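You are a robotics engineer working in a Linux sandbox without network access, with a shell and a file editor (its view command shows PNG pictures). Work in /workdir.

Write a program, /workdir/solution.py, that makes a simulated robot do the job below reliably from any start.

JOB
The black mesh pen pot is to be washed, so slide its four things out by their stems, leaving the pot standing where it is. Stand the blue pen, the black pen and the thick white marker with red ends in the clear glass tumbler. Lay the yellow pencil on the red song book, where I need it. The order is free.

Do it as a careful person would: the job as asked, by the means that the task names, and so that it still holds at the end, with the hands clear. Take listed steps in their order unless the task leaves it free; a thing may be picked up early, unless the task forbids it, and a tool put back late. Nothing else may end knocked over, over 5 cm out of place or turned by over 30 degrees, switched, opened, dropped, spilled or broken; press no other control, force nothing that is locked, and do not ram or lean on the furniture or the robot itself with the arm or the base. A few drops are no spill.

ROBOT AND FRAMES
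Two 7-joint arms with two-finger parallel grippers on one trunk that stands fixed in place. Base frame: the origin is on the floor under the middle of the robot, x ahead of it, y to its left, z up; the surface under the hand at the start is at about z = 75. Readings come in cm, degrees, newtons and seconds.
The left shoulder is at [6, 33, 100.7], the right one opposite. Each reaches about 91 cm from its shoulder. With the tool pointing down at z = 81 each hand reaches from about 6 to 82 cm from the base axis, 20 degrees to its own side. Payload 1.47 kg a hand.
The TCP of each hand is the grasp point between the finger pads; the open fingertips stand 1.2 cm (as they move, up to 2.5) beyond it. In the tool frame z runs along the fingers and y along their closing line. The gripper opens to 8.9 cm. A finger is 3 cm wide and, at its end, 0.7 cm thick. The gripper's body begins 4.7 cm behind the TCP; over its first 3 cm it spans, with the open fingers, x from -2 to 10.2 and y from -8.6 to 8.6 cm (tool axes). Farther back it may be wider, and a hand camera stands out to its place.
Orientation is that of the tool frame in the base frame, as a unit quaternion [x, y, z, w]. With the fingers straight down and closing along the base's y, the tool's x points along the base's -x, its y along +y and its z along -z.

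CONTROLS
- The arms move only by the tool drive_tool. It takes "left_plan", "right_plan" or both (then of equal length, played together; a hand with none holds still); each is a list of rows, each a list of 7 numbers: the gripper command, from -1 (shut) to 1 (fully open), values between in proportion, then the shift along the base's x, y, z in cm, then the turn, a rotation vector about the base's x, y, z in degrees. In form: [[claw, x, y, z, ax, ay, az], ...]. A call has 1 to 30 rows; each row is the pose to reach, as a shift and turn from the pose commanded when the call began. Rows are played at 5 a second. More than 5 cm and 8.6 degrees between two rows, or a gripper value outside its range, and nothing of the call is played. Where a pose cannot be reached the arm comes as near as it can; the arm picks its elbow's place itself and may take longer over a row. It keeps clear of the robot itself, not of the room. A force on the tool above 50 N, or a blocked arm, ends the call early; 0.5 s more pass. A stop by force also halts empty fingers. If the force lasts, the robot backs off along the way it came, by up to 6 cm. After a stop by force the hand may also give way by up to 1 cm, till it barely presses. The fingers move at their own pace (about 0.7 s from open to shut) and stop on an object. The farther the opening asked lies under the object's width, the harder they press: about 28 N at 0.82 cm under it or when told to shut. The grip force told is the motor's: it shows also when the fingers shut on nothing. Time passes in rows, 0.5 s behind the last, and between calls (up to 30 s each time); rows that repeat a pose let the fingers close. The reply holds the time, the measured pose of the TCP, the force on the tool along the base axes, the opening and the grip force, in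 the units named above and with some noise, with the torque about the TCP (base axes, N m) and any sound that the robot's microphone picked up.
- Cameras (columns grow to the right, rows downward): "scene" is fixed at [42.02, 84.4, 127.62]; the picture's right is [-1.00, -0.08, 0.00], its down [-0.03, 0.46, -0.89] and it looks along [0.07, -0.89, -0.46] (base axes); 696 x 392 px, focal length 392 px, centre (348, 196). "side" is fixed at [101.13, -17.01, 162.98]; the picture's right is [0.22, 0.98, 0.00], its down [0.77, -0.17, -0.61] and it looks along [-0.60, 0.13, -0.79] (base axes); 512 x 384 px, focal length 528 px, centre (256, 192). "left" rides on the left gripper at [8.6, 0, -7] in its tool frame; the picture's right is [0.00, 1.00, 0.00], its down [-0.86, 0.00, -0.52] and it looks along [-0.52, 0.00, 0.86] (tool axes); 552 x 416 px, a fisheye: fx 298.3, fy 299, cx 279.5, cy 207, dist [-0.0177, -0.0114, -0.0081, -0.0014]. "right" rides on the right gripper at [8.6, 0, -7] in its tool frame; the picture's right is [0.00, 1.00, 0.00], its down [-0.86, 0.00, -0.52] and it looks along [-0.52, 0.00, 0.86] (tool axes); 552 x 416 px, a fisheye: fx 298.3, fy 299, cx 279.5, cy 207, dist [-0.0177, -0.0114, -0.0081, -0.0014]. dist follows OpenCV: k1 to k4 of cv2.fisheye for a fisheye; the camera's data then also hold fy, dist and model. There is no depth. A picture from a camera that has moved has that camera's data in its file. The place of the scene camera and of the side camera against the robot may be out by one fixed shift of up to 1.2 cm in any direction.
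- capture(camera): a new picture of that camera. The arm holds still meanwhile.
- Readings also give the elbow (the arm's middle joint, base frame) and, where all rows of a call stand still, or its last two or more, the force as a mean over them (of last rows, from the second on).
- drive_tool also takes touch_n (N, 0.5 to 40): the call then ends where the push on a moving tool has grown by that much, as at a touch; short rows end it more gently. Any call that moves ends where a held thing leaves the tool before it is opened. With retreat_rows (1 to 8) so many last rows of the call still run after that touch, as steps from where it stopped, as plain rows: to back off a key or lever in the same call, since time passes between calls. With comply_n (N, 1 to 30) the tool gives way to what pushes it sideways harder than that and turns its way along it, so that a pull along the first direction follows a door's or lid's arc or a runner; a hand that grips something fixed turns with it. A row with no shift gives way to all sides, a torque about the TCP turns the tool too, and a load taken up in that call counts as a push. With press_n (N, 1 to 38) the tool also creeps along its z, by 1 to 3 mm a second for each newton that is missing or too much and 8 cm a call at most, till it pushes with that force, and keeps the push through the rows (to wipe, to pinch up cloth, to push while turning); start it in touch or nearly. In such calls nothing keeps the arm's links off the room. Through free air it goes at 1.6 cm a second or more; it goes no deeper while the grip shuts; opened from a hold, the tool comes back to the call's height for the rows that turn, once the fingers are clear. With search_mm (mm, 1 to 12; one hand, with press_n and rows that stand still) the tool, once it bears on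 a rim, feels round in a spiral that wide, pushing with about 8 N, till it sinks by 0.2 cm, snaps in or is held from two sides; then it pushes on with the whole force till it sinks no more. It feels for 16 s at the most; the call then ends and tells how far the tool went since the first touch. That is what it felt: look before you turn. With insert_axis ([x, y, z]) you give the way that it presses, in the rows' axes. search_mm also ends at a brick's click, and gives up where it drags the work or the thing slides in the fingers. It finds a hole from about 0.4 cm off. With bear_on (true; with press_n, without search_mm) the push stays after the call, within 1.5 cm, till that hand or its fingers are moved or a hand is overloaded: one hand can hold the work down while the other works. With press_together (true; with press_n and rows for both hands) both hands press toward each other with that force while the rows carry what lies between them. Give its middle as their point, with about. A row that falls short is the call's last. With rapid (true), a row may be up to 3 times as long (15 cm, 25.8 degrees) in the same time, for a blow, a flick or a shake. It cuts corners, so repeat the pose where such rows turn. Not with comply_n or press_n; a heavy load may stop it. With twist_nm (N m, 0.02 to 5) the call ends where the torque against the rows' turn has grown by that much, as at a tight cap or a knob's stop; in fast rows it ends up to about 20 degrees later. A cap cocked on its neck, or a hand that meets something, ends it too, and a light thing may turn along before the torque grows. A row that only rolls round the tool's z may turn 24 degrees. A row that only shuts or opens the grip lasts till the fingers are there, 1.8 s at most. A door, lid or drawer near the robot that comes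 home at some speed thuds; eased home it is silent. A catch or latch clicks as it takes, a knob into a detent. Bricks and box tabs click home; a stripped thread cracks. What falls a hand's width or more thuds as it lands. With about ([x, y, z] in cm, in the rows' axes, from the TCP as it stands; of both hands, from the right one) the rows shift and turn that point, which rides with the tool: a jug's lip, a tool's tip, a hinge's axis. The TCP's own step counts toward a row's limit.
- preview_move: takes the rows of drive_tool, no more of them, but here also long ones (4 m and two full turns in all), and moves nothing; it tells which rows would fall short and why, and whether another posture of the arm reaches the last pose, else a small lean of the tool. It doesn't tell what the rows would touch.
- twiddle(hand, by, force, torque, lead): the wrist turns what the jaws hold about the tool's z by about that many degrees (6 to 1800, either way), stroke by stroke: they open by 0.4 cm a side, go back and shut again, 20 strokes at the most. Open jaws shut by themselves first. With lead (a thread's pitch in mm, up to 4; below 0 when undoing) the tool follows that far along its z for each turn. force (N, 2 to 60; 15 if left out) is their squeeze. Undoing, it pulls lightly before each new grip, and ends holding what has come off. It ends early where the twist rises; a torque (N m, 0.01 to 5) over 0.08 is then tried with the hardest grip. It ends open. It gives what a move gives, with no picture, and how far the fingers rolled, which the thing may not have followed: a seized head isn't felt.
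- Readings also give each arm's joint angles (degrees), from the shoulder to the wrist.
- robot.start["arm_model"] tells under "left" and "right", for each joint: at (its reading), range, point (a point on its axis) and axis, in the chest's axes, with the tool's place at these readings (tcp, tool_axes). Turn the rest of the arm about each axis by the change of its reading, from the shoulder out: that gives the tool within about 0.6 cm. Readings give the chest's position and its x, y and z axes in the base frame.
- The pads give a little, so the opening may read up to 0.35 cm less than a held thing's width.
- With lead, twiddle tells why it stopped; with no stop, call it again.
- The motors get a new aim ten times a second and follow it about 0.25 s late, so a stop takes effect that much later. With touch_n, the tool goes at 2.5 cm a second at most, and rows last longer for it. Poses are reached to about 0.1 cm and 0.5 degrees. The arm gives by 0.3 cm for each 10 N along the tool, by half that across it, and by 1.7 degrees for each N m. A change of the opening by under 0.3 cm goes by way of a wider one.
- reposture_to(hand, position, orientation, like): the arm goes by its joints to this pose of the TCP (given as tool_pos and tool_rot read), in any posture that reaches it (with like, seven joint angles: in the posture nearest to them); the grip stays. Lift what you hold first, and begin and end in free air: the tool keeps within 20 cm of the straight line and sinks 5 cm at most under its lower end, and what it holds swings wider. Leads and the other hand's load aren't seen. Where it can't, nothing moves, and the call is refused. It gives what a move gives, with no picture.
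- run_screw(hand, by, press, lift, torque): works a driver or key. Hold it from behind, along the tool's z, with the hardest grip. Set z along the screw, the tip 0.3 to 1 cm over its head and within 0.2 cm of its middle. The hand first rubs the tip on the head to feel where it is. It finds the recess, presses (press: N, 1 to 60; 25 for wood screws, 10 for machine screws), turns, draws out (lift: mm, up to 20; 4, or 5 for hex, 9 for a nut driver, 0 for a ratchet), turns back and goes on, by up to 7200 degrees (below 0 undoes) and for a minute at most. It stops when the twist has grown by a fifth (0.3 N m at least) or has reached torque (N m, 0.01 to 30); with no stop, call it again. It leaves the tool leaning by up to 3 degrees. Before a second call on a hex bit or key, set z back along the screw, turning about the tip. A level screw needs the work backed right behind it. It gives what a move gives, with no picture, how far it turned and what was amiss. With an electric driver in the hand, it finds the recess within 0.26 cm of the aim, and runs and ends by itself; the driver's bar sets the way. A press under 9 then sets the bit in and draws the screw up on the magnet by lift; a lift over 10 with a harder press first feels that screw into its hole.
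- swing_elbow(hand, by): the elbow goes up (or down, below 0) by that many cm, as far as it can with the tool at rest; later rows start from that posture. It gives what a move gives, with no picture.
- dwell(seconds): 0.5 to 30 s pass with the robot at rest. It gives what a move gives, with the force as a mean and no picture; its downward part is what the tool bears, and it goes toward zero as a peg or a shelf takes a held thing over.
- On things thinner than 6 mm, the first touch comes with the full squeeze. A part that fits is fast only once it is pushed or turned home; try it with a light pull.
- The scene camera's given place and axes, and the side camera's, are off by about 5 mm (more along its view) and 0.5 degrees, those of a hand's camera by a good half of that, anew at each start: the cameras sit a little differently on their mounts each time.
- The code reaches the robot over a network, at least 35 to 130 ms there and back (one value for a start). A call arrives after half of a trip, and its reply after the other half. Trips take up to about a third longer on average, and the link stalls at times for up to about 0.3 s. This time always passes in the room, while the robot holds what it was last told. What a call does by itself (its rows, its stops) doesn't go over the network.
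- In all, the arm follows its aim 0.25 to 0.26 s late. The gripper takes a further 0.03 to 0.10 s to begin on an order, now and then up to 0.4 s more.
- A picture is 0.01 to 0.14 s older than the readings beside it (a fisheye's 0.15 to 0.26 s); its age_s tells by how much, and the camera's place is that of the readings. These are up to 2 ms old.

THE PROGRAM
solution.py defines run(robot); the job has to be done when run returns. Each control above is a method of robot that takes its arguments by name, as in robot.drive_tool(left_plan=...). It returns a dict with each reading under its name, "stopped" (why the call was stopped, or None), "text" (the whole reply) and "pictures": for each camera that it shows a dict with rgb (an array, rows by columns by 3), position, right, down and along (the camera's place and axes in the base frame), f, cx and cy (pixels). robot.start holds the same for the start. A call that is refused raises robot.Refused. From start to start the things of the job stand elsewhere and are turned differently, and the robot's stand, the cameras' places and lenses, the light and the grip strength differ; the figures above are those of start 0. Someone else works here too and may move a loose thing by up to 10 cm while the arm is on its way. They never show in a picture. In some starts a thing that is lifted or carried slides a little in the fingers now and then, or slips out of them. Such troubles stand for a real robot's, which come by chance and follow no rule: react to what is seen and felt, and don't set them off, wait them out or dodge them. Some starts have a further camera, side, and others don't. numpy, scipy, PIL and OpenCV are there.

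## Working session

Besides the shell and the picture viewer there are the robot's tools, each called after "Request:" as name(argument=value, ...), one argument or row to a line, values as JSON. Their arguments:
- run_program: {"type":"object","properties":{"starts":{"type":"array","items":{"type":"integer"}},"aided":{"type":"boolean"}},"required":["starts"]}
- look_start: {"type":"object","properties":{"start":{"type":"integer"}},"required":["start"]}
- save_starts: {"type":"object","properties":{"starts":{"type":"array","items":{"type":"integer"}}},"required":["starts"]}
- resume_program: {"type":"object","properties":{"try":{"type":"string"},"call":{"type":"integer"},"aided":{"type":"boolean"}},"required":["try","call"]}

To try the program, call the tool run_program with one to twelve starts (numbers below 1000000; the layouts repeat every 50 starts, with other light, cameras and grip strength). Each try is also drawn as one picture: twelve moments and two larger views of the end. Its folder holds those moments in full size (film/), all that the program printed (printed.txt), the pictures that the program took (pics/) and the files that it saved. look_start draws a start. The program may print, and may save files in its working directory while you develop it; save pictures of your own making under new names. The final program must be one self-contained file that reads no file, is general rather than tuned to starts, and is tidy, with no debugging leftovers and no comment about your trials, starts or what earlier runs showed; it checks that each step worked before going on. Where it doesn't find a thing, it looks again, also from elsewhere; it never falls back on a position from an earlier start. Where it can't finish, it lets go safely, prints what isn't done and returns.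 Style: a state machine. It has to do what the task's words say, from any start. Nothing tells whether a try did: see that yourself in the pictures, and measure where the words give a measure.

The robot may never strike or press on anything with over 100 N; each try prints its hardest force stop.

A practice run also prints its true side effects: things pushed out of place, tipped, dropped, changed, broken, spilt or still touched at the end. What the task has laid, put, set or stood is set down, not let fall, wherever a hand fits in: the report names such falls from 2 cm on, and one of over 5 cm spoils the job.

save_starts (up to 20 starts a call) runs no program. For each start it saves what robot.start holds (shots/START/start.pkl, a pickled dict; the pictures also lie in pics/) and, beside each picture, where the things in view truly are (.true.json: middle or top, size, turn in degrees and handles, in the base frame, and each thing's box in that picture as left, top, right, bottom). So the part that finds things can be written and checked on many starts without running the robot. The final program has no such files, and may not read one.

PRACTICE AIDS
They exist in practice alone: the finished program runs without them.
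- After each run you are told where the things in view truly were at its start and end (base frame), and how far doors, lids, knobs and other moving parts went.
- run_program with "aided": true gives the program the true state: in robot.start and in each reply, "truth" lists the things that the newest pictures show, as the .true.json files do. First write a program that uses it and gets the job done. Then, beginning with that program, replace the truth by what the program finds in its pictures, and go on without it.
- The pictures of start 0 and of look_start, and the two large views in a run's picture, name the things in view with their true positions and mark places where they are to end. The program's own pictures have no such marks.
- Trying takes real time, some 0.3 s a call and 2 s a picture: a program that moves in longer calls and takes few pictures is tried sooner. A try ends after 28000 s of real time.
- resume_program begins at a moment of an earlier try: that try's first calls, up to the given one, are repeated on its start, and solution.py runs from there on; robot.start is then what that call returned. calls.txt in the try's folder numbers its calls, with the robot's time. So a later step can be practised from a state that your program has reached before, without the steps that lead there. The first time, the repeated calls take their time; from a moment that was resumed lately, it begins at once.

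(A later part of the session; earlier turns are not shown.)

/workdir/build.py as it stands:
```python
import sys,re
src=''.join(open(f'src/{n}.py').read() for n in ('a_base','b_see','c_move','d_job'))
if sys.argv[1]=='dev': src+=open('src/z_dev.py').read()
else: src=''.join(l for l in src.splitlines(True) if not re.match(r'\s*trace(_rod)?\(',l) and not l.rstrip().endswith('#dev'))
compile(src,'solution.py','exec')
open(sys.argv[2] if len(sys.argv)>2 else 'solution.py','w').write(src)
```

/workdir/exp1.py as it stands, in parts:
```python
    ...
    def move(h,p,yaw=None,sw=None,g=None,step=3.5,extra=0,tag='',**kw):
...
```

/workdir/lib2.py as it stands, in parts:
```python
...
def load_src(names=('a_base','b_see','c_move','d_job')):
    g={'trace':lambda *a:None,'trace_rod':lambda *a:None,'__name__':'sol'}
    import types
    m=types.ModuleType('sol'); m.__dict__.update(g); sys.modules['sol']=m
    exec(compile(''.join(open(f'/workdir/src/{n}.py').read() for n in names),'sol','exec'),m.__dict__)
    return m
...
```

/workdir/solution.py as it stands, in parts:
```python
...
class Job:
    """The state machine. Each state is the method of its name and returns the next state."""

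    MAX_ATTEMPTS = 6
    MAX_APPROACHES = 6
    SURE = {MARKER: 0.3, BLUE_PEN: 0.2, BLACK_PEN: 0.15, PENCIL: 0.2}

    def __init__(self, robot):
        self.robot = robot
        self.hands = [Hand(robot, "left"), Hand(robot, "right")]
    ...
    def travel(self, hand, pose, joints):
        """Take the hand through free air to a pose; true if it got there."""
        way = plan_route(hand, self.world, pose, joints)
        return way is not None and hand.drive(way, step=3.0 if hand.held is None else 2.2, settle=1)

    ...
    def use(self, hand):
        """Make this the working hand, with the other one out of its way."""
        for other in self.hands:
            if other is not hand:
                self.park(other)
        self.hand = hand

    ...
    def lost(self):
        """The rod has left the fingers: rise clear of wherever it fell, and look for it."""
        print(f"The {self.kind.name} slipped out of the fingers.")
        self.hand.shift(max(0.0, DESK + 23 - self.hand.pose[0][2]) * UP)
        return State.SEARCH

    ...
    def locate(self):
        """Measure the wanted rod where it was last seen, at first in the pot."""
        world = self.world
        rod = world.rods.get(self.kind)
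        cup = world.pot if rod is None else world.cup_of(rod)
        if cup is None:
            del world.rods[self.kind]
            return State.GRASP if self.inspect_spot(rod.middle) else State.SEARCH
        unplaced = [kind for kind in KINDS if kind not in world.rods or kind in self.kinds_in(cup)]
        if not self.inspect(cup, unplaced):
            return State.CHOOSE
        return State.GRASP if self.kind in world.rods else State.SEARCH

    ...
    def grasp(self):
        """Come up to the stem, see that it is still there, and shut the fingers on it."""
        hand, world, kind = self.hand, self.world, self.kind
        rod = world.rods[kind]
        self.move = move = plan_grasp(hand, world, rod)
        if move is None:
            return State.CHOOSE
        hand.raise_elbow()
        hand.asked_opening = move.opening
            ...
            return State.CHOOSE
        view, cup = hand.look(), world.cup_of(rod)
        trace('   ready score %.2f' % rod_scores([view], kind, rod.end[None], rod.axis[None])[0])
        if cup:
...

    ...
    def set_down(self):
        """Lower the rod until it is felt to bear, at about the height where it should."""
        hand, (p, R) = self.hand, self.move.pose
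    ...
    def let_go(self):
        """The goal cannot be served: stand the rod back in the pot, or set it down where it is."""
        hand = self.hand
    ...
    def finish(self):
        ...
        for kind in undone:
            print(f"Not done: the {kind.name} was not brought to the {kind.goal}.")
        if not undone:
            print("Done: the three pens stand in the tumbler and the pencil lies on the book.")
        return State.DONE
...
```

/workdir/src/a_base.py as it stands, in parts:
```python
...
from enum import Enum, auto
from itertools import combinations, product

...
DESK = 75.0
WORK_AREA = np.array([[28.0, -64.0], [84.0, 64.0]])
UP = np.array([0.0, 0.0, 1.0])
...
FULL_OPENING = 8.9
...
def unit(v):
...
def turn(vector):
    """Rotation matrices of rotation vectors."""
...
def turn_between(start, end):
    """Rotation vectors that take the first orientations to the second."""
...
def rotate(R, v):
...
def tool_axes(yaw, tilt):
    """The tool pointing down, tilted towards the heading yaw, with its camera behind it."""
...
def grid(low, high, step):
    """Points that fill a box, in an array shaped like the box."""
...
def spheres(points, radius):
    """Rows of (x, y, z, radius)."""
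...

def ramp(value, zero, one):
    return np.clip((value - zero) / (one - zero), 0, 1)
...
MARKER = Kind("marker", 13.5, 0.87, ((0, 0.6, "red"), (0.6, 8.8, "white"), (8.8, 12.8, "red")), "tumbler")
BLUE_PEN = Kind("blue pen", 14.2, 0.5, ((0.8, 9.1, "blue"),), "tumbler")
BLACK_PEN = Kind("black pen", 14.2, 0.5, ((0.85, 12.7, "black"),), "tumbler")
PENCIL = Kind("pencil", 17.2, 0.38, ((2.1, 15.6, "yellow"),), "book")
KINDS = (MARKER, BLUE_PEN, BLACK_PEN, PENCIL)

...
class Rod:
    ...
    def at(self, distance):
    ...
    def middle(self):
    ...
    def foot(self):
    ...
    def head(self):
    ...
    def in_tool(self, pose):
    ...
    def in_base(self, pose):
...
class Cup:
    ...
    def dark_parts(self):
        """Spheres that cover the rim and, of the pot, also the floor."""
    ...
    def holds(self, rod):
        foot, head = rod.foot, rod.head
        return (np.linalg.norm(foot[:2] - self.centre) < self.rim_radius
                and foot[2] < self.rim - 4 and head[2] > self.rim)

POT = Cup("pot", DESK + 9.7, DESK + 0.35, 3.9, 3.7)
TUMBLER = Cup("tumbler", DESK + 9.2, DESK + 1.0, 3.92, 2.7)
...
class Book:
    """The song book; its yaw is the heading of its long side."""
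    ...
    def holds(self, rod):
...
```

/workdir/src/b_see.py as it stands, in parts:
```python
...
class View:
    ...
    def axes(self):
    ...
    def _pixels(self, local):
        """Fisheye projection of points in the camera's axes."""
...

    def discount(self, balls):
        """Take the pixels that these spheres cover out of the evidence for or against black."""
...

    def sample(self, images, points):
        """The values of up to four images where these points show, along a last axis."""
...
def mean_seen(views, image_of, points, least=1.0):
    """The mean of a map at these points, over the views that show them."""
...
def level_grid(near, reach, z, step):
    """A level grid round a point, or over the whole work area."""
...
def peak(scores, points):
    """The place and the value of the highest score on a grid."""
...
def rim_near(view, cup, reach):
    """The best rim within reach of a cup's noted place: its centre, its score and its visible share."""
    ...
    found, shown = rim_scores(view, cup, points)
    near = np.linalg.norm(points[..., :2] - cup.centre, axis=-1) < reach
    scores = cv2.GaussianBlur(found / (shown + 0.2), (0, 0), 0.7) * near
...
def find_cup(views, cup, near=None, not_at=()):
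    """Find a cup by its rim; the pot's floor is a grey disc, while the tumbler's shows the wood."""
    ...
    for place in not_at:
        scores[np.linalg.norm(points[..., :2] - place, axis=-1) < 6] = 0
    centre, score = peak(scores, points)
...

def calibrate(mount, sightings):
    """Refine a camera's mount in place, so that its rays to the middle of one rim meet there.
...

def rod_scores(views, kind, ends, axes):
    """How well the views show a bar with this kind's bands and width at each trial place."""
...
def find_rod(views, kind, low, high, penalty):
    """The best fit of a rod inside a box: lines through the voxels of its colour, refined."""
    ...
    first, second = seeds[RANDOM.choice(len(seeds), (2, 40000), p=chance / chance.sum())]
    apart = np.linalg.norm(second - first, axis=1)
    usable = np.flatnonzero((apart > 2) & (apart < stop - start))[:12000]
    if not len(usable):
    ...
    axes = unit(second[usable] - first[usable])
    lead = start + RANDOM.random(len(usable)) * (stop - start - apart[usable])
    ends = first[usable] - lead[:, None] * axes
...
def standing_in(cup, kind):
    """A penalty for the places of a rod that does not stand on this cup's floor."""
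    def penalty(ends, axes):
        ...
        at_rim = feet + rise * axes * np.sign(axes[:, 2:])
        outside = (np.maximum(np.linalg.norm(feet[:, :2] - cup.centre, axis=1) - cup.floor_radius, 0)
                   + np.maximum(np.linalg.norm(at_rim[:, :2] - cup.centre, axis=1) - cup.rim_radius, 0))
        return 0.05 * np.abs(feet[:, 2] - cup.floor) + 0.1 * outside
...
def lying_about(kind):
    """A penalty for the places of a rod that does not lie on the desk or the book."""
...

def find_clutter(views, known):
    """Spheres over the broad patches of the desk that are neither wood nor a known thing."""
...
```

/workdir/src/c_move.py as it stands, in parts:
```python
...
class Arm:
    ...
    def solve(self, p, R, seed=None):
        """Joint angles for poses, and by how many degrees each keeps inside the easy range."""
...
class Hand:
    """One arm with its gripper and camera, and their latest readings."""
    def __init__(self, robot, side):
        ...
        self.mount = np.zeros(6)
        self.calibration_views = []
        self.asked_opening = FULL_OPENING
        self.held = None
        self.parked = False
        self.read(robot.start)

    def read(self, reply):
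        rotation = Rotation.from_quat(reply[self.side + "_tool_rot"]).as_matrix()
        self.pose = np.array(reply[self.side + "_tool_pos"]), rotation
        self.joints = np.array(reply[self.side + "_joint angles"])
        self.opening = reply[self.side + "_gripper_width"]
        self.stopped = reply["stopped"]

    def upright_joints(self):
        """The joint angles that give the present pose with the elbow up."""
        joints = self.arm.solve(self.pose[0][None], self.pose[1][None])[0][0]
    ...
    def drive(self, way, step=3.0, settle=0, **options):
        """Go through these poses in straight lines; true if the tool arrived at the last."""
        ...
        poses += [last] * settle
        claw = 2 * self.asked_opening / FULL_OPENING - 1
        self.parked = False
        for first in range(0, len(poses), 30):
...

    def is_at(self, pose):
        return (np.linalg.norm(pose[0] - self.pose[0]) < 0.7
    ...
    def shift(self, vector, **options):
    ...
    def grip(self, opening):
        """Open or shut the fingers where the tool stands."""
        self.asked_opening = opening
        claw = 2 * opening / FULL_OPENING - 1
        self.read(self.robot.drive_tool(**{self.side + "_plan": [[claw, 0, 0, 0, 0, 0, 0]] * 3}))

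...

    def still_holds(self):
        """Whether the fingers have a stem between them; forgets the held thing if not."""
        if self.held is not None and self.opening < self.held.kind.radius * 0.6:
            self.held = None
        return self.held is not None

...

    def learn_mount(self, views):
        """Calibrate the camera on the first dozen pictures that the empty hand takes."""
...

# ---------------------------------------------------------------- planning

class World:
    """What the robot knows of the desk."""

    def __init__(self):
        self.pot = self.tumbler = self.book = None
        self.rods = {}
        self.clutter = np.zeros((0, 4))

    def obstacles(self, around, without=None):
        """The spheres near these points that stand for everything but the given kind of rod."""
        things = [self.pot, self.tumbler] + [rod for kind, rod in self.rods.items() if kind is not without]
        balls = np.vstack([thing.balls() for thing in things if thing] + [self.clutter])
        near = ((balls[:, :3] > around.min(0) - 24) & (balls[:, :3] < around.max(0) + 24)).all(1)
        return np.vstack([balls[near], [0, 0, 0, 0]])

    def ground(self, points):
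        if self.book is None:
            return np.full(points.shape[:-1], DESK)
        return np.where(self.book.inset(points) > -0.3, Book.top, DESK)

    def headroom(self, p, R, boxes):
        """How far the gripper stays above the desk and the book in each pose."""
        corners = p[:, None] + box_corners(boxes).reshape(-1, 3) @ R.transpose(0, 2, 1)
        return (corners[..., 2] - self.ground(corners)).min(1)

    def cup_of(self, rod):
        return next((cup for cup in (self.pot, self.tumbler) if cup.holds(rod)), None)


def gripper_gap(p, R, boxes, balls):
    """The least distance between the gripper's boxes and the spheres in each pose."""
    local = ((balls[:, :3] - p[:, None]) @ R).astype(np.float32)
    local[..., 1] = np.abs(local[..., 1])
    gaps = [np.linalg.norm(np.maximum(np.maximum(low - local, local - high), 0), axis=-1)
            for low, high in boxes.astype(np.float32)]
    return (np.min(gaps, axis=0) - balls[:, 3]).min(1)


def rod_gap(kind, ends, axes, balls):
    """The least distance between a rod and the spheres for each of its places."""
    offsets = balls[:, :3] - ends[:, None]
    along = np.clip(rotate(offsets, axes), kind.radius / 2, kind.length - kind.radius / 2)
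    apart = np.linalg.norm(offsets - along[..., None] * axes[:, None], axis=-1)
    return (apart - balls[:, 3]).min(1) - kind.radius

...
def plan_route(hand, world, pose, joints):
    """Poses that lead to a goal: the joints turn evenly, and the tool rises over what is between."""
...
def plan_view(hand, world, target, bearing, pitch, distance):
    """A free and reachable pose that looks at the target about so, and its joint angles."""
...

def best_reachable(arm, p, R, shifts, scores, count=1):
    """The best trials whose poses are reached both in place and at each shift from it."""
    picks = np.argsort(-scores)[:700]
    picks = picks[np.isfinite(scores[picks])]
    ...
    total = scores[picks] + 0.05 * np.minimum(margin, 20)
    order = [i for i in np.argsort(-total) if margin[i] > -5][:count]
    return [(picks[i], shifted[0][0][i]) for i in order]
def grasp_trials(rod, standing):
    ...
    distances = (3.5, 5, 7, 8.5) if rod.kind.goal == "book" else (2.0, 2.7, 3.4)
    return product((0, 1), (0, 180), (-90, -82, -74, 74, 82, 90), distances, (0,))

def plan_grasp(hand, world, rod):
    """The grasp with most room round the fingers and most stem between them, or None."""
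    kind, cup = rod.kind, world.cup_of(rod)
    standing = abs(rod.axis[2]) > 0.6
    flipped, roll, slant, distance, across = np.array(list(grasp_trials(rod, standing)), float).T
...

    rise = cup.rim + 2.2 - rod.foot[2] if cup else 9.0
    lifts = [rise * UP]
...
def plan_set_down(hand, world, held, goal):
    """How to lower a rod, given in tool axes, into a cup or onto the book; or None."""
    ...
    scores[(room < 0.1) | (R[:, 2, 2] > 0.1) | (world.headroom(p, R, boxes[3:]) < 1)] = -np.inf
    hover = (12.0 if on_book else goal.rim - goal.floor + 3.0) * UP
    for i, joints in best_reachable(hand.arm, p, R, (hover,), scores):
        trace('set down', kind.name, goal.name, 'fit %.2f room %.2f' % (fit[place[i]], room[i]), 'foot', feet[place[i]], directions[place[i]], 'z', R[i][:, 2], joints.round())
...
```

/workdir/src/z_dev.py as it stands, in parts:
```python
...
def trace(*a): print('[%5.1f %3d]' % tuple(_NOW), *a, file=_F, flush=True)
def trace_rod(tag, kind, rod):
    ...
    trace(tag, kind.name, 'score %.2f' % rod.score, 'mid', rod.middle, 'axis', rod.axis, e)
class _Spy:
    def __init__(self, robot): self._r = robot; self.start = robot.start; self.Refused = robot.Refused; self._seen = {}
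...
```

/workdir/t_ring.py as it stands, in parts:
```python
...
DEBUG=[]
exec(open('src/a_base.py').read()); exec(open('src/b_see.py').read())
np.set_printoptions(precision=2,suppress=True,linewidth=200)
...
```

```bash
cd /workdir && mkdir -p old/src2 && cp src/*.py old/src2/ && python3 - <<'EOF'
import re
def sub(path, old, new, count=1):
    s=open(path).read()
    assert s.count(old)>=1, (path, old)
    open(path,'w').write(s.replace(old,new,count))
def between(path, start, stop, new):
    s=open(path).read()
    i=s.index(start); j=s.index(stop,i) if stop else len(s)
    open(path,'w').write(s[:i]+new+s[j:])

A='src/a_base.py'; B='src/b_see.py'; C='src/c_move.py'
sub(A,'from itertools import combinations, product','from functools import partial\nfrom itertools import product')
sub(A,'KINDS = (MARKER, BLUE_PEN, BLACK_PEN, PENCIL)','KINDS = (MARKER, BLUE_PEN, PENCIL, BLACK_PEN)')
sub(A,'''def ramp(value''','''def apart(a, b):
    """The distance between places, seen from above."""
    return np.linalg.norm(a[..., :2] - b[..., :2], axis=-1)


def ramp(value''')
sub(A,'''        return (np.linalg.norm(foot[:2] - self.centre) < self.rim_radius
                and foot[2] < self.rim - 4 and head[2] > self.rim)''','''        return apart(foot, self.centre) < self.rim_radius and foot[2] < self.rim - 4 and head[2] > self.rim''')

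between(B,'    def discount(self, balls):','    def sample(','''    def discount(self, balls, colours=("black", "plain")):
        """Take the pixels that these spheres cover out of the evidence for these colours."""
        local = (balls[:, :3] - self.position) @ self.axes
        sizes = self.picture["f"] * balls[:, 3] / np.linalg.norm(local, axis=1)
        keep = np.ones_like(self.open)
        for pixel, size in zip(np.rint(self._pixels(local)).astype(int).tolist(), sizes):
            cv2.circle(keep, pixel, int(size + 1), 0, -1)
        for colour in colours:
            self.maps[colour] *= keep

''')
sub(B,"near = np.linalg.norm(points[..., :2] - cup.centre, axis=-1) < reach","near = apart(points, cup.centre) < reach")
sub(B,"scores[np.linalg.norm(points[..., :2] - place, axis=-1) < 6] = 0","scores[apart(points, place) < 6] = 0")
between(B,'def calibrate(','def rod_scores(','''def rim_sighting(views, cup):
    """A rim's height, and the told places, the told axes and the rays of the views of its middle."""
    rays = []
    for view in views:
        centre, score, _ = rim_near(view, cup, 1.5)
        if score > 0.3:
            ray = (np.array([*centre, cup.rim]) - view.position) @ view.axes
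            rays.append((view.picture["position"], view.told_axes, ray))
    return (cup.rim, *map(np.array, zip(*rays))) if len(rays) > 2 else None


def rim_hits(mount, height, places, axes, rays):
    """Where the rays of a sighting meet the rim's level, if the camera is mounted so."""
    places, ways = places + axes @ mount[:3], rotate(axes @ turn(mount[3:]), rays)
    return (places + ways * (height - places[:, 2:]) / ways[:, 2:])[:, :2]


def calibrate(mount, sightings):
    """Refine a camera's mount in place, so that the rays of each sighting meet in one point."""
    def misses(trial):
        hits = [rim_hits(trial, *sighting) for sighting in sightings]
        return np.concatenate([trial / 0.25] + [(hit - hit.mean(0)).ravel() / 0.08 for hit in hits])

    mount[:] = least_squares(misses, np.zeros(6), loss="soft_l1", f_scale=2.0).x


def cover_weights(book, points):
    """Weights that add up to 1 for a red cover on a desk that is not red."""
    inset = book.inset(points)
    weights = (inset > 0) * np.where(inset < 2.5, 1.0, 0.2) - 1.0 * ((inset <= 0) & (inset > -2.5))
    return weights / np.abs(weights).sum()


def redness(views, points):
    """1 where the views show red, -1 where they show something else, 0 where they show nothing."""
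    return mean_seen(views, lambda view: 2 * view.maps["red"] - view.open, points)


def find_book(views, near=None):
    """Find the red rectangle of the book's cover."""
    points, offsets = level_grid(near, 30, Book.top, 0.5), grid([-17, -17], [17, 17], 0.5)
    red = redness(views, points)
    fits = []
    for yaw in range(0, 180, 4):
        weights = cover_weights(Book(np.zeros(2), yaw), offsets)
        centre, score = peak(cv2.filter2D(red, -1, weights, borderType=cv2.BORDER_CONSTANT), points)
        fits.append((score, Book(centre, yaw)))
    score, book = max(fits, key=lambda fit: fit[0])
    trace('book', len(views), book, 'score %.2f' % score)
    return book if score > 0.45 else None


def still_there(view, thing):
    """Whether a view shows a cup or the book in its noted place; None if it cannot tell."""
    if thing.name == Book.name:
        points = level_grid(thing.centre, 17, Book.top, 0.5)
        weights, red = cover_weights(thing, points), redness([view], points)
        shown = (np.abs(weights) * view.sample([view.open], points)[..., 0]).sum()
        trace('   there? book %.2f shown %.2f' % ((weights * red).sum() / (shown + 1e-6), shown))
        return None if shown < 0.3 else bool((weights * red).sum() > 0.7 * shown)
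    _, score, shown = rim_near(view, thing, 1.0)
    steep = unit(view.position - thing.point(thing.rim))[2] > 0.45
    trace('   there? %s %.2f shown %.2f' % (thing.name, score, shown), steep)
    return bool(score > 0.3) if shown > 0.35 and steep else None


''')
sub(B,'''    apart = np.linalg.norm(second - first, axis=1)
    usable = np.flatnonzero((apart > 2) & (apart < stop - start))[:12000]''','''    span = np.linalg.norm(second - first, axis=1)
    usable = np.flatnonzero((span > 2) & (span < stop - start))[:12000]''')
sub(B,'(stop - start - apart[usable])','(stop - start - span[usable])')
sub(B,'''        outside = (np.maximum(np.linalg.norm(feet[:, :2] - cup.centre, axis=1) - cup.floor_radius, 0)
                   + np.maximum(np.linalg.norm(at_rim[:, :2] - cup.centre, axis=1) - cup.rim_radius, 0))''','''        outside = (np.maximum(apart(feet, cup.centre) - cup.floor_radius, 0)
                   + np.maximum(apart(at_rim, cup.centre) - cup.rim_radius, 0))''')
between(B,'def find_clutter(',None,'''def find_others(views, book, cups):
    """Spheres over what is neither the desk's wood nor a thing of the job.

    The first set covers all of it, down to cables; the second stands for the bulk of broad things.
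    """
    points = level_grid(None, 0, DESK, 0.5)
    wood, shown = np.moveaxis([view.sample([view.maps["wood"], view.open], points) for view in views], -1, 0)
    elsewhere = (book.inset(points) < -2) & np.all([apart(points, cup.centre) > 8 for cup in cups], axis=0)
    elsewhere &= shown.max(0) > 0.5
    marked = [cv2.dilate(np.uint8(other), np.ones((5, 5))) for other in (shown - wood > 0.5) | (shown < 0.5)]
    marked = elsewhere & np.all(marked, axis=0)
    broad = cv2.erode(np.uint8(elsewhere & (wood.max(0) < 0.5)), np.ones((7, 7)))
    bases = points[::4, ::4][broad[::4, ::4] > 0]
    return (spheres(points[::2, ::2][marked[::2, ::2]], 0.8),
            spheres(np.vstack([bases + 2 * UP, bases + 6 * UP]), 2.5))

''')

# ---- c_move
sub(C,"        self.calibration_views = []\n","        self.sightings = []\n")
sub(C,'''    def upright_joints(self):''','''    def command(self, control, **arguments):
        """Call one of the robot's controls; true unless it was refused or stopped early."""
        try:
            self.read(getattr(self.robot, control)(**arguments))
        except self.robot.Refused as refusal:
            self.stopped = f"refused: {refusal}"
        return not self.stopped

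    def play(self, rows, **options):
        claw = 2 * self.asked_opening / FULL_OPENING - 1
        plan = [[claw, *map(float, row)] for row in rows]
        return self.command("drive_tool", **{self.side + "_plan": plan}, **options)

    def upright_joints(self):''')
between(C,"        claw = 2 * self.asked_opening / FULL_OPENING - 1\n        self.parked = False","    def is_at(",'''        self.parked = False
        for first in range(0, len(poses), 30):
            batch = poses[first:first + 30]
            rows = [[*(p - self.pose[0]), *turn_between(self.pose[1], R)] for p, R in batch]
            if not (self.play(rows, **options) and self.is_at(batch[-1])):
                trace('   drive ended', self.stopped, self.pose[0], 'goal', last[0], self.joints)
                return False
        return True

''')
between(C,"        claw = 2 * opening / FULL_OPENING - 1\n","    def still_holds(",'''        self.play(np.zeros((3, 6)))

    def raise_elbow(self):
        if abs(self.joints[2]) > 25:
            self.command("swing_elbow", hand=self.side, by=15)

''')
between(C,"    def learn_mount(","# ---------------------------------------------------------------- planning",'''    def measure_cup(self, views, cup):
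        """Calibrate the camera on these views of a cup, and give the cup with its refined centre."""
        sighting = rim_sighting(views, cup)
        if sighting is None:
            return cup
        self.sightings.append(sighting)
        calibrate(self.mount, self.sightings)
        trace('   mount', self.side, len(sighting[1]), self.mount, 'centre', np.median(rim_hits(self.mount, *sighting), axis=0), 'spread', rim_hits(self.mount, *sighting).std(0))
        return replace(cup, centre=np.median(rim_hits(self.mount, *sighting), axis=0))


''')
between(C,'class World:','    def ground(','''class World:
    """What the robot knows of the desk.

    A rod's home is the name of what it stands in or lies on, or None while that is not known.
    """

    def __init__(self):
        self.pot = self.tumbler = self.book = None
        self.marks = self.clutter = np.zeros((0, 4))
        self.homes = dict.fromkeys(KINDS, POT.name)
        self.rods = {}

    @property
    def cups(self):
        return [cup for cup in (self.pot, self.tumbler) if cup]

    def holder(self, rod):
        """The cup or the book that holds a rod, or None."""
        return next((thing for thing in (*self.cups, self.book) if thing and thing.holds(rod)), None)

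    def note(self, thing):
        """Note where a cup or the book is; what it holds has moved along with it."""
        before = getattr(self, thing.name)
        for kind, rod in self.rods.items():
            if before and self.homes[kind] == thing.name:
                rod.end = rod.end + [*(thing.centre - before.centre), 0]
        setattr(self, thing.name, thing)

    def note_rod(self, rod):
        holder = self.holder(rod)
        self.rods[rod.kind], self.homes[rod.kind] = rod, holder.name if holder else "desk"

    def forget(self, kind):
        self.rods.pop(kind, None)
        self.homes[kind] = None

    def obstacles(self, around, without=None):
        """The spheres near these points that stand for everything but the given kind of rod."""
        things = self.cups + [rod for kind, rod in self.rods.items() if kind is not without]
        balls = np.vstack([thing.balls() for thing in things] + [self.clutter])
        near = ((balls[:, :3] > around.min(0) - 24) & (balls[:, :3] < around.max(0) + 24)).all(1)
        return np.vstack([balls[near], [0, 0, 0, 0]])

''')
between(C,'\n    def cup_of(self, rod):','\n\ndef gripper_gap(','')
sub(C,'''    apart = np.linalg.norm(offsets - along[..., None] * axes[:, None], axis=-1)
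    return (apart - balls[:, 3]).min(1) - kind.radius''','''    distances = np.linalg.norm(offsets - along[..., None] * axes[:, None], axis=-1)
    return (distances - balls[:, 3]).min(1) - kind.radius''')
sub(C,'''def best_reachable(arm, p, R, shifts, scores, count=1):
    """The best trials whose poses are reached both in place and at each shift from it."""
''','''def best_reachable(arm, p, R, shifts, scores, count=1, wrist=None):
    """The best trials whose poses are reached both in place and at each shift from it.

    Given the wrist's present angle, trials that turn it less are preferred.
    """
''')
sub(C,'''    order = [i for i in np.argsort(-total)''','''    if wrist is not None:
        total -= 0.004 * np.abs(joints[:, 6] - wrist)
    order = [i for i in np.argsort(-total)''')
sub(C,'(-90, -82, -74, 74, 82, 90)','(-90, -82, -74, -66, 66, 74, 82, 90)')
sub(C,'''    kind, cup = rod.kind, world.cup_of(rod)
''','''    kind = rod.kind
    cup = next((cup for cup in world.cups if cup.holds(rod)), None)
''')
sub(C,'rise = cup.rim + 2.2 - rod.foot[2] if cup else 9.0','rise = cup.rim + 4.0 - rod.foot[2] if cup else 12.0')
sub(C,'goal.rim - goal.floor + 3.0','goal.rim - goal.floor + 4.0')
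sub(C,'best_reachable(hand.arm, p, R, (hover,), scores):','best_reachable(hand.arm, p, R, (hover,), scores, wrist=hand.joints[6]):')
EOF
cat > src/d_job.py <<'EOF'
# ---------------------------------------------------------------- the job

class State(Enum):
    SURVEY = auto()
    CHOOSE = auto()
    LOCATE = auto()
    SEARCH = auto()
    GRASP = auto()
    DRAW_OUT = auto()
    CARRY = auto()
    SIGHT_GOAL = auto()
    SET_DOWN = auto()
    RELEASE = auto()
    VERIFY = auto()
    LET_GO = auto()
    REVIEW = auto()
    FINISH = auto()
    DONE = auto()


# Viewpoints are (swing round the target from the arm's own bearing, pitch below the horizon).
ROUND_A_CUP = ((-22, 50), (-75, 50), (-140, 72), (140, 72), (75, 50), (25, 50))
OVER_THE_DESK = ((-25, 62), (-85, 62), (85, 62), (25, 62))
# Each overview is a distance ahead and the distances sideways that each hand looks at.
OVERVIEWS = ((57, (34, 10)), (64, (44, 22, 0)), (48, (46, 24, 2)))

LEAST_STANDING_SCORE = 0.06
LEAST_LYING_SCORE = 0.2
MAX_ATTEMPTS = 12
MAX_APPROACHES = 8


class Job:
    """The state machine. Each state is the method of its name and returns the next state."""

    def __init__(self, robot):
        self.hands = [Hand(robot, "left"), Hand(robot, "right")]
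        self.hand = self.hands[0]
        self.world = World()
        self.unsure = {POT.name, TUMBLER.name, Book.name}
        self.attempts = Counter()
        self.set_down_by_hand = set()
        self.last_seen = {}
        self.overviews = self.approaches = self.goal_sightings = 0
        self.reviewed = False
        self.kind = self.goal = self.move = self.doubted = None

    def run(self):
        state = State.SURVEY
        while state is not State.DONE:
            trace('##', state.name, self.kind and self.kind.name)
            state = getattr(self, state.name.lower())()

    # ---- moving

    def travel(self, hand, pose, joints):
        """Take the hand through free air to a pose; true if it got there."""
        way = plan_route(hand, self.world, pose, joints)
        return way is not None and hand.drive(way, step=3.0 if hand.held is None else 2.2, settle=1)

    def rise(self):
        """Take the working hand straight up, to above everything on the desk."""
        self.hand.shift(max(0.0, DESK + 23 - self.hand.pose[0][2]) * UP)

    def park(self, hand):
        if not hand.parked:
            side = -hand.arm.mirror
            pose = np.array([36.0, 38 * side, 110.0]), tool_axes(45 * side, 0)
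            hand.raise_elbow()
            hand.parked = self.travel(hand, pose, hand.arm.solve(pose[0][None], pose[1][None])[0][0])

    def use(self, hand):
        """Make this the working hand, with the other one out of its way."""
        for other in self.hands:
            if other is not hand:
                self.park(other)
        self.hand = hand

    def use_hand_near(self, point):
        """Change hands if this point lies well over on the other one's side."""
        if point[1] * self.hand.arm.mirror > 16:
            self.use(self.hands[int(point[1] < 0)])

    def hands_for(self, kind):
        """Both hands, the one on the side of this kind's goal first."""
        on_left = getattr(self.world, kind.goal).centre[1] > self.world.pot.centre[1]
        return self.hands if on_left else self.hands[::-1]

    # ---- looking

    def look_at(self, target, viewpoints, distance=25):
        """Pictures of a point by the working hand, in the order that turns its wrist least."""
        hand, views = self.hand, []
        if hand.held is None:
            hand.asked_opening = FULL_OPENING
            hand.raise_elbow()
        for swing, pitch in viewpoints[::-1] if hand.joints[6] > 0 else viewpoints:
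            bearing = hand.arm.bearing(target) + hand.arm.mirror * swing
            planned = plan_view(hand, self.world, target, bearing, pitch, distance)
            if planned and self.travel(hand, *planned):
                views.append(hand.look())
        return views

    def overview(self):
        """Pictures of the whole desk from high above, by both hands and from new places each time."""
        ahead, sideways = OVERVIEWS[self.overviews % len(OVERVIEWS)]
        self.overviews += 1
        views = []
        for hand in self.hands:
            self.use(hand)
            for y in sideways:
                views += self.look_at(np.array([ahead, -hand.arm.mirror * y, DESK]), ((-30, 72),), 42)
        return views

    def find(self, views, thing, near=None, not_at=()):
        """The pot, the tumbler or the book as these pictures show it, or None."""
        if not views:
            return None
        if thing.name == Book.name:
            return find_book(views, near)
        others = [cup.centre for cup in self.world.cups if cup.name != thing.name]
        return find_cup(views, thing, near, [*not_at, *others])

    def look_closely(self, thing):
        """Measure a cup or the book from all round, following it if it is moved; gives the pictures."""
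        self.use_hand_near(thing.centre)
        for rounds_left in (2, 1, 0):
            if thing.name == Book.name:
                views = self.look_at(thing.point(Book.top), OVER_THE_DESK, 28)
            else:
                views = self.look_at(thing.point(thing.rim), ROUND_A_CUP)
            found = self.find(views, thing, thing.centre)
            if found is None:
                break
            agreeing = [view for view in views if still_there(view, found) is not False]
            steady = views[-1] in agreeing and len(agreeing) >= len(views) - 1
            if len(agreeing) > 2 and (not rounds_left or steady and apart(found.centre, thing.centre) < 4):
                self.world.note(found if thing.name == Book.name else self.hand.measure_cup(agreeing, found))
                self.unsure.discard(thing.name)
                return agreeing
            thing = self.find(views[-1:], thing, thing.centre) or found
            self.world.note(thing)
        self.unsure.add(thing.name)
        return []

    def inspect(self, name):
        """Look closely at a cup or the book, and note which of the rods it holds."""
        world = self.world
        views = self.look_closely(getattr(world, name))
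        thing = getattr(world, name)
        for kind in KINDS:
            if not views or world.homes[kind] not in (name, None):
                continue
            self.last_seen.setdefault(kind, thing.centre)
            if name == Book.name:
                rod = self.find_lying(views, kind, thing.point(DESK), 15)
            else:
                rod = self.find_standing(views, kind, thing)
            if rod:
                world.note_rod(rod)
                self.last_seen[kind] = rod.middle
            else:
                world.forget(kind)

    def discount_others(self, views, kind):
        """Keep what is known to be something else from being taken for the black pen."""
        if kind is BLACK_PEN:
            others = [rod.balls() for other, rod in self.world.rods.items() if other is not kind]
            balls = np.vstack(others + [cup.dark_parts() for cup in self.world.cups])
            for view in views:
                view.discount(balls)

    def find_standing(self, views, kind, cup):
        self.discount_others(views, kind)
        box = cup.point(DESK) - [9, 9, 0], cup.point(DESK + 19) + [9, 9, 0]
        rod = find_rod(views, kind, *box, standing_in(cup, kind))
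        trace_rod('rod in ' + cup.name, kind, rod)
        return rod if rod and rod.score > LEAST_STANDING_SCORE and cup.holds(rod) else None

    def find_lying(self, views, kind, point=None, reach=0, least=LEAST_LYING_SCORE):
        """A rod that lies within reach of a point, or anywhere on the desk; or None."""
        self.discount_others(views, kind)
        for view in views:
            view.discount(self.world.marks, view.maps)
        if point is None:
            box = np.array([*WORK_AREA[0], DESK + kind.radius]), np.array([*WORK_AREA[1], Book.top + 1])
        else:
            box = point - [reach, reach, 0], point + [reach, reach, 10]
        rod = find_rod(views, kind, *box, lying_about(kind))
        trace_rod('rod lying %d' % len(views), kind, rod)
        return rod if rod and rod.score > least else None

    def inspect_spot(self, place):
        """Look closely for the wanted rod round a place on the desk."""
        point = np.array([*np.clip(place[:2], *WORK_AREA), DESK])
        self.use_hand_near(point)
        self.world.forget(self.kind)
        views = self.look_at(point, OVER_THE_DESK, 28)
        rod = self.find_lying(views, self.kind, point, 16) if len(views) > 1 else None
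        if rod:
            self.world.note_rod(rod)
            self.last_seen[self.kind] = rod.middle

    def scan_desk(self):
        """Look for the wanted rod from high above, and closely at the likeliest place."""
        views = self.overview()
        rod = self.find_lying(views, self.kind, least=0.0) if views else None
        if rod:
            self.inspect_spot(rod.middle)

    def looks_unmoved(self, rod):
        """Whether one more picture shows a rod, or the cup that holds it, where it was measured."""
        view, holder = self.hand.look(), self.world.holder(rod)
        verdict = still_there(view, holder) if isinstance(holder, Cup) else None
        score = rod_scores([view], rod.kind, rod.end[None], rod.axis[None])[0]
        trace('   ready score %.2f' % score)
        return verdict is not False and score > LEAST_STANDING_SCORE

    def is_placed(self, kind):
        return kind in self.set_down_by_hand and self.world.homes[kind] == kind.goal

    def lost(self):
        """The rod has left the fingers: rise clear of wherever it fell, and look for it."""
        print(f"The {self.kind.name} slipped out of the fingers.")
        self.last_seen[self.kind] = self.hand.dropped_at
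        self.rise()
        return State.SEARCH

    # ---- the states

    def survey(self):
        """Find the pot, the tumbler and the book from above, and make sure of each from close by."""
        world = self.world
        for _ in OVERVIEWS:
            views = self.overview()
            for thing in (Book, POT, TUMBLER):
                rejected = []
                while thing.name in self.unsure and len(rejected) < 2:
                    candidate = self.find(views, thing, not_at=rejected)
                    if candidate is None:
                        setattr(world, thing.name, None)
                        break
                    world.note(candidate)
                    rejected.append(candidate.centre)
                    self.look_closely(candidate)
            if not self.unsure:
                if not self.attempts:
                    world.marks, world.clutter = find_others(views, world.book, world.cups)
                return State.CHOOSE
        print("Not found: the " + " and the ".join(sorted(self.unsure)) + ".")
        return State.FINISH

    def choose(self):
        """Take the next rod that is not in its place; one that keeps failing waits for the others."""
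        left = [kind for kind in KINDS if not self.is_placed(kind) and self.attempts[kind] < MAX_ATTEMPTS]
        if not left:
            return State.FINISH if self.reviewed else State.REVIEW
        if self.unsure:
            return State.SURVEY
        self.kind = min(left, key=lambda kind: self.attempts[kind] // 3)
        self.attempts[self.kind] += 1
        self.use(self.hands_for(self.kind)[0])
        return State.LOCATE

    def locate(self):
        """Measure the wanted rod where it was last seen, at first in the pot."""
        home = self.world.homes[self.kind]
        if home == "desk":
            self.inspect_spot(self.last_seen[self.kind])
        elif home:
            self.inspect(home)
        if self.unsure or self.is_placed(self.kind):
            return State.CHOOSE
        return State.GRASP if self.world.homes[self.kind] else State.SEARCH

    def search(self):
        """Look for a missing rod: where it was last, then all over the desk and in both cups."""
        place = self.last_seen[self.kind]
        cups = sorted(self.world.cups, key=lambda cup: apart(cup.centre, place))
        looks = [partial(self.inspect_spot, place), self.scan_desk]
        looks += [partial(self.inspect, cup.name) for cup in cups]
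        if apart(cups[0].centre, place) < 7:
            looks.insert(0, looks.pop(2))
        for look in looks:
            look()
            if self.world.homes[self.kind]:
                return State.CHOOSE
        self.attempts[self.kind] += 3
        return State.CHOOSE

    def grasp(self):
        """Come up to the stem, see that it is still there, and shut the fingers on it."""
        world, kind = self.world, self.kind
        rod = world.rods[kind]
        for hand in self.hands_for(kind):
            self.move = move = plan_grasp(hand, world, rod)
            if move:
                break
        else:
            self.attempts[kind] += 2
            return State.CHOOSE
        self.use(hand)
        hand.raise_elbow()
        hand.asked_opening = move.opening
        if not self.travel(hand, move.ready, move.joints):
            return State.CHOOSE
        measured_twice = self.doubted is not None and apart(self.doubted.ends, rod.ends).max() < 1
        if not self.looks_unmoved(rod) and not measured_twice:
            self.doubted = replace(rod)
            return State.CHOOSE
        arrived = hand.drive([move.pose], step=0.4, touch_n=4)
        if arrived or np.linalg.norm(hand.pose[0] - move.pose[0]) < 0.5:
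            hand.grip(0.0)
            trace('   shut', hand.opening, hand.pose[0] - move.pose[0])
            if -0.5 < hand.opening - 2 * kind.radius < 0.45:
                hand.held = rod.in_tool(hand.pose)
                hand.held.end[1] = hand.held.axis[1] = 0
                world.forget(kind)
                self.set_down_by_hand.discard(kind)
                return State.DRAW_OUT
            hand.grip(move.opening)
        hand.drive([move.ready], step=1.0)
        return State.CHOOSE

    def draw_out(self):
        """Slide the rod out along its own line until its foot is well over the rim."""
        self.hand.shift(self.move.lift, step=1.2, settle=1)
        self.goal, self.approaches, self.goal_sightings = self.kind.goal, 0, 0
        return State.CARRY if self.hand.still_holds() else self.lost()

    def carry(self):
        """Bring the rod over its goal, and see that the goal is still there."""
        hand = self.hand
        goal = getattr(self.world, self.goal)
        self.approaches += 1
        self.move = move = plan_set_down(hand, self.world, hand.held, goal)
        if move is None or self.approaches > MAX_APPROACHES:
            return State.LET_GO
        arrived = self.travel(hand, move.ready, move.joints)
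        if not hand.still_holds():
            return self.lost()
        if not arrived:
            return State.CARRY
        view = hand.look()
        trace_held(hand, view)
        sightings_needed = {True: 0, None: 1, False: 2}[still_there(view, goal)]
        return State.SET_DOWN if self.goal_sightings >= sightings_needed else State.SIGHT_GOAL

    def sight_goal(self):
        """Step back with the rod in hand and find the goal anew, from farther off if need be."""
        goal = getattr(self.world, self.goal)
        for distance, near in ((32, goal.centre), (42, None)):
            views = self.look_at(goal.point(DESK + 5), ((-40, 68), (-110, 72)), distance)
            if not self.hand.still_holds():
                return self.lost()
            found = self.find(views, goal, near)
            if found and still_there(views[-1], found) is not False:
                self.goal_sightings = 1 + self.goal_sightings * (apart(found.centre, goal.centre) < 1)
                self.world.note(found)
                return State.CARRY
        self.goal_sightings = 0
        return State.CARRY

    def set_down(self):
        """Lower the rod until it is felt to bear, at about the height where it should."""
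        hand, (p, R) = self.hand, self.move.pose
        goal = getattr(self.world, self.goal)
        firm = 6 if goal.name == Book.name else 2.5
        if hand.drive([(p + 2 * UP, R)], step=0.5, touch_n=firm + 1.5):
            hand.drive([(p - 1.5 * UP, R)], step=0.2, touch_n=firm)
        trace('   set', hand.stopped, hand.pose[0] - p, 'w', hand.opening)
        if not hand.still_holds():
            return self.lost()
        height = hand.pose[0][2] - p[2]
        if hand.stopped and height < 3.5:
            doubtful = height < -0.6 or still_there(hand.look(), goal) is False
            if not doubtful or self.goal_sightings > 1:
                return State.RELEASE
        hand.drive([self.move.ready], step=1.2)
        return State.SIGHT_GOAL if hand.still_holds() else self.lost()

    def release(self):
        """Open the fingers a little and draw them back along their own line."""
        hand = self.hand
        rod, hand.held = hand.held.in_base(hand.pose), None
        self.world.rods[self.kind], self.world.homes[self.kind] = rod, self.goal
        self.last_seen[self.kind] = rod.middle
        self.set_down_by_hand.add(self.kind)
        hand.grip(self.move.opening)
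        hand.shift(-4.5 * hand.pose[1][:, 2], step=1.0)
        hand.shift(4 * UP, step=2.0)
        return State.VERIFY

    def verify(self):
        """See that the rod has stayed where it was set down, and the earlier ones too."""
        self.inspect(self.goal)
        return State.CHOOSE

    def let_go(self):
        """The goal cannot be served: stand the rod back in the pot, or set it down where it is."""
        hand = self.hand
        self.attempts[self.kind] += 2
        if self.goal != POT.name:
            self.goal, self.approaches, self.goal_sightings = POT.name, 0, 0
            return State.CARRY
        hand.shift((DESK - hand.pose[0][2]) * UP, step=0.5, touch_n=3)
        self.last_seen[self.kind], hand.held = hand.pose[0], None
        hand.grip(4.0)
        self.rise()
        return State.CHOOSE

    def review(self):
        """Look once more at each goal that was not the last to be seen."""
        self.reviewed = True
        for name in {kind.goal for kind in KINDS} - {self.goal} - self.unsure:
            self.inspect(name)
        return State.CHOOSE

    def finish(self):
        for hand in self.hands:
            self.park(hand)
        undone = [kind for kind in KINDS if not self.is_placed(kind)]
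        for kind in undone:
            if self.world.homes[kind] == kind.goal:
                print(f"Not done properly: the {kind.name} is at the {kind.goal}, but it fell there.")
            else:
                print(f"Not done: the {kind.name} was not brought to the {kind.goal}.")
        if not undone:
            print("Done: the three pens stand in the tumbler and the pencil lies on the book.")
        return State.DONE


def run(robot):
    Job(robot).run()
EOF
python3 - <<'EOF'
def sub(path, old, new, count=1):
    s=open(path).read()
    assert s.count(old)>=1, (path, old)
    open(path,'w').write(s.replace(old,new,count))
C='/workdir/src/c_move.py'
sub(C,'''        """Whether the fingers have a stem between them; forgets the held thing if not."""
        if self.held is not None and self.opening < self.held.kind.radius * 0.6:
            self.held = None
''','''        """Whether the fingers still have a stem between them."""
''')
sub(C,'''        self.stopped = reply["stopped"]
''','''        self.stopped = reply["stopped"]
        if self.held is not None and self.opening < 0.6 * self.held.kind.radius:
            self.dropped_at, self.held = self.held.in_base(self.pose).middle, None
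''')
sub(C,"        self.held = None\n        self.parked = False","        self.held = self.dropped_at = None\n        self.parked = False")
sub('/workdir/build.py',r"trace(_rod)?\(",r"trace(_rod|_held)?\(")
sub('/workdir/lib2.py',"'trace_rod':lambda *a:None,","'trace_rod':lambda *a:None,'trace_held':lambda *a:None,")
sub('/workdir/src/z_dev.py',"class _Spy:",'''def trace_held(hand, view):
    guess = hand.held.in_base(hand.pose)
    slides = np.arange(-2, 5, 0.1)
    scores = rod_scores([view], guess.kind, guess.at(slides), np.tile(guess.axis, (len(slides), 1)))
    trace_rod('   held slide %.1f score %.2f at0 %.2f w %.2f' % (slides[scores.argmax()], scores.max(), scores[20], hand.opening), guess.kind, guess)
class _Spy:''')
EOF
python3 build.py dev && echo ok; grep -n "left the tool" -B3 -A3 runs/007_start4/trace.txt | cut -c1-260 | head -50
```

```text
ok
126-[223.9  94] cup pot 1 [61.25 -0.5 ] score 0.36 floor 0.79 around 0.09 wood 0.45 second 0.18
127-[229.4  96]    shut 1.18 [-0.04 -0.23  0.01]
128-[229.4  96] ## DRAW_OUT black pen
129:[232.0  97]    says ['stopped in row 10 (right hand): the held thing left the tool; the commanded pose is now the measured one']
130:[232.0  97]    drive ended stopped in row 10 (right hand): the held thing left the tool; the commanded pose is now the measured one [62.97  2.06 98.28] goal [62.99  1.98 99.76] [ 51.   23.8 -12.3  96.4 -50.8  44.5 -93.9]
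131-[232.8  98] ## SEARCH black pen
132-[232.8  98]    route 26 rise 0 0 room 3.9 needed 2.0 [ 36. -38. 110.] [  -9.  -33.    0.  125.   -0.   88. -144.]
133-[239.2  99]    route 8 rise 0 0 room 28.2 needed 2.0 [ 46.69  30.78 106.17] [  -1.   -4.    0.  105.    7.   91. -150.]
--
180-[340.4 143] ## CARRY pencil
181-[340.4 143] set down pencil book fit 33.92 room 10.38 foot [44.97 40.59 76.78] [-0.47  0.88 -0.04] z [-0.18  0.34 -0.92] [ 14.  13.   0. 110. -17.  74. 140.]
182-[340.4 143]    route 18 rise 11 0 room 3.0 needed 1.5 [51.67 27.98 91.3 ] [ 14.  13.   0. 110. -17.  74. 140.]
183:[345.6 144]    says ['heard: thud', 'stopped in row 22 (left hand): the held thing left the tool; the commanded pose is now the measured one']
184:[345.6 144]    drive ended stopped in row 22 (left hand): the held thing left the tool; the commanded pose is now the measured one [ 52.28  22.88 102.34] goal [51.67 27.98 91.3 ] [ 33.   10.6 -20.1  93.8  -1.9  88.9 127.9]
185-[346.4 145] ## SEARCH pencil
186-[346.4 145]    route 48 rise 0 0 room 21.9 needed 2.0 [ 46.69  30.78 106.17] [  -1.   -4.    0.  105.    7.   91. -150.]
187-[357.2 148] mount left 9 [-0.18  0.12  0.26 -0.14  0.05  0.07]
--
257-[443.5 194] ## CARRY pencil
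258-[443.5 194] set down pencil pot fit 10.18 room 1.99 foot [57.81 -1.34 75.35] [ 0.03  0.02 -1.  ] z [ 0.   -1.   -0.02] [ 10.  24.   0. 110.  96.  82.  44.]
259-[443.5 194]    route 17 rise 0 10 room 2.5 needed 2.0 [ 57.37   0.67 101.37] [ 10.  24.   0. 110.  96.  82.  44.]
260:[449.6 195]    says ['stopped in row 25 (left hand): the held thing left the tool; the commanded pose is now the measured one']
261:[449.6 195]    drive ended stopped in row 25 (left hand): the held thing left the tool; the commanded pose is now the measured one [52.51  3.46 98.63] goal [ 57.37   0.67 101.37] [  6.5  16.8   1.5 118.1  84.4  79.4  51.9]
262-[450.4 196] ## SEARCH pencil
263-[450.4 196]    route 35 rise 0 0 room 9.1 needed 2.0 [ 46.69  30.78 106.17] [  -1.   -4.    0.  105.    7.   91. -150.]
264-[459.0 199]    route 12 rise 0 0 room 19.8 needed 2.0 [ 45.8    9.63 106.17] [  27.    6.    0.   92.    7.   93. -150.]
```

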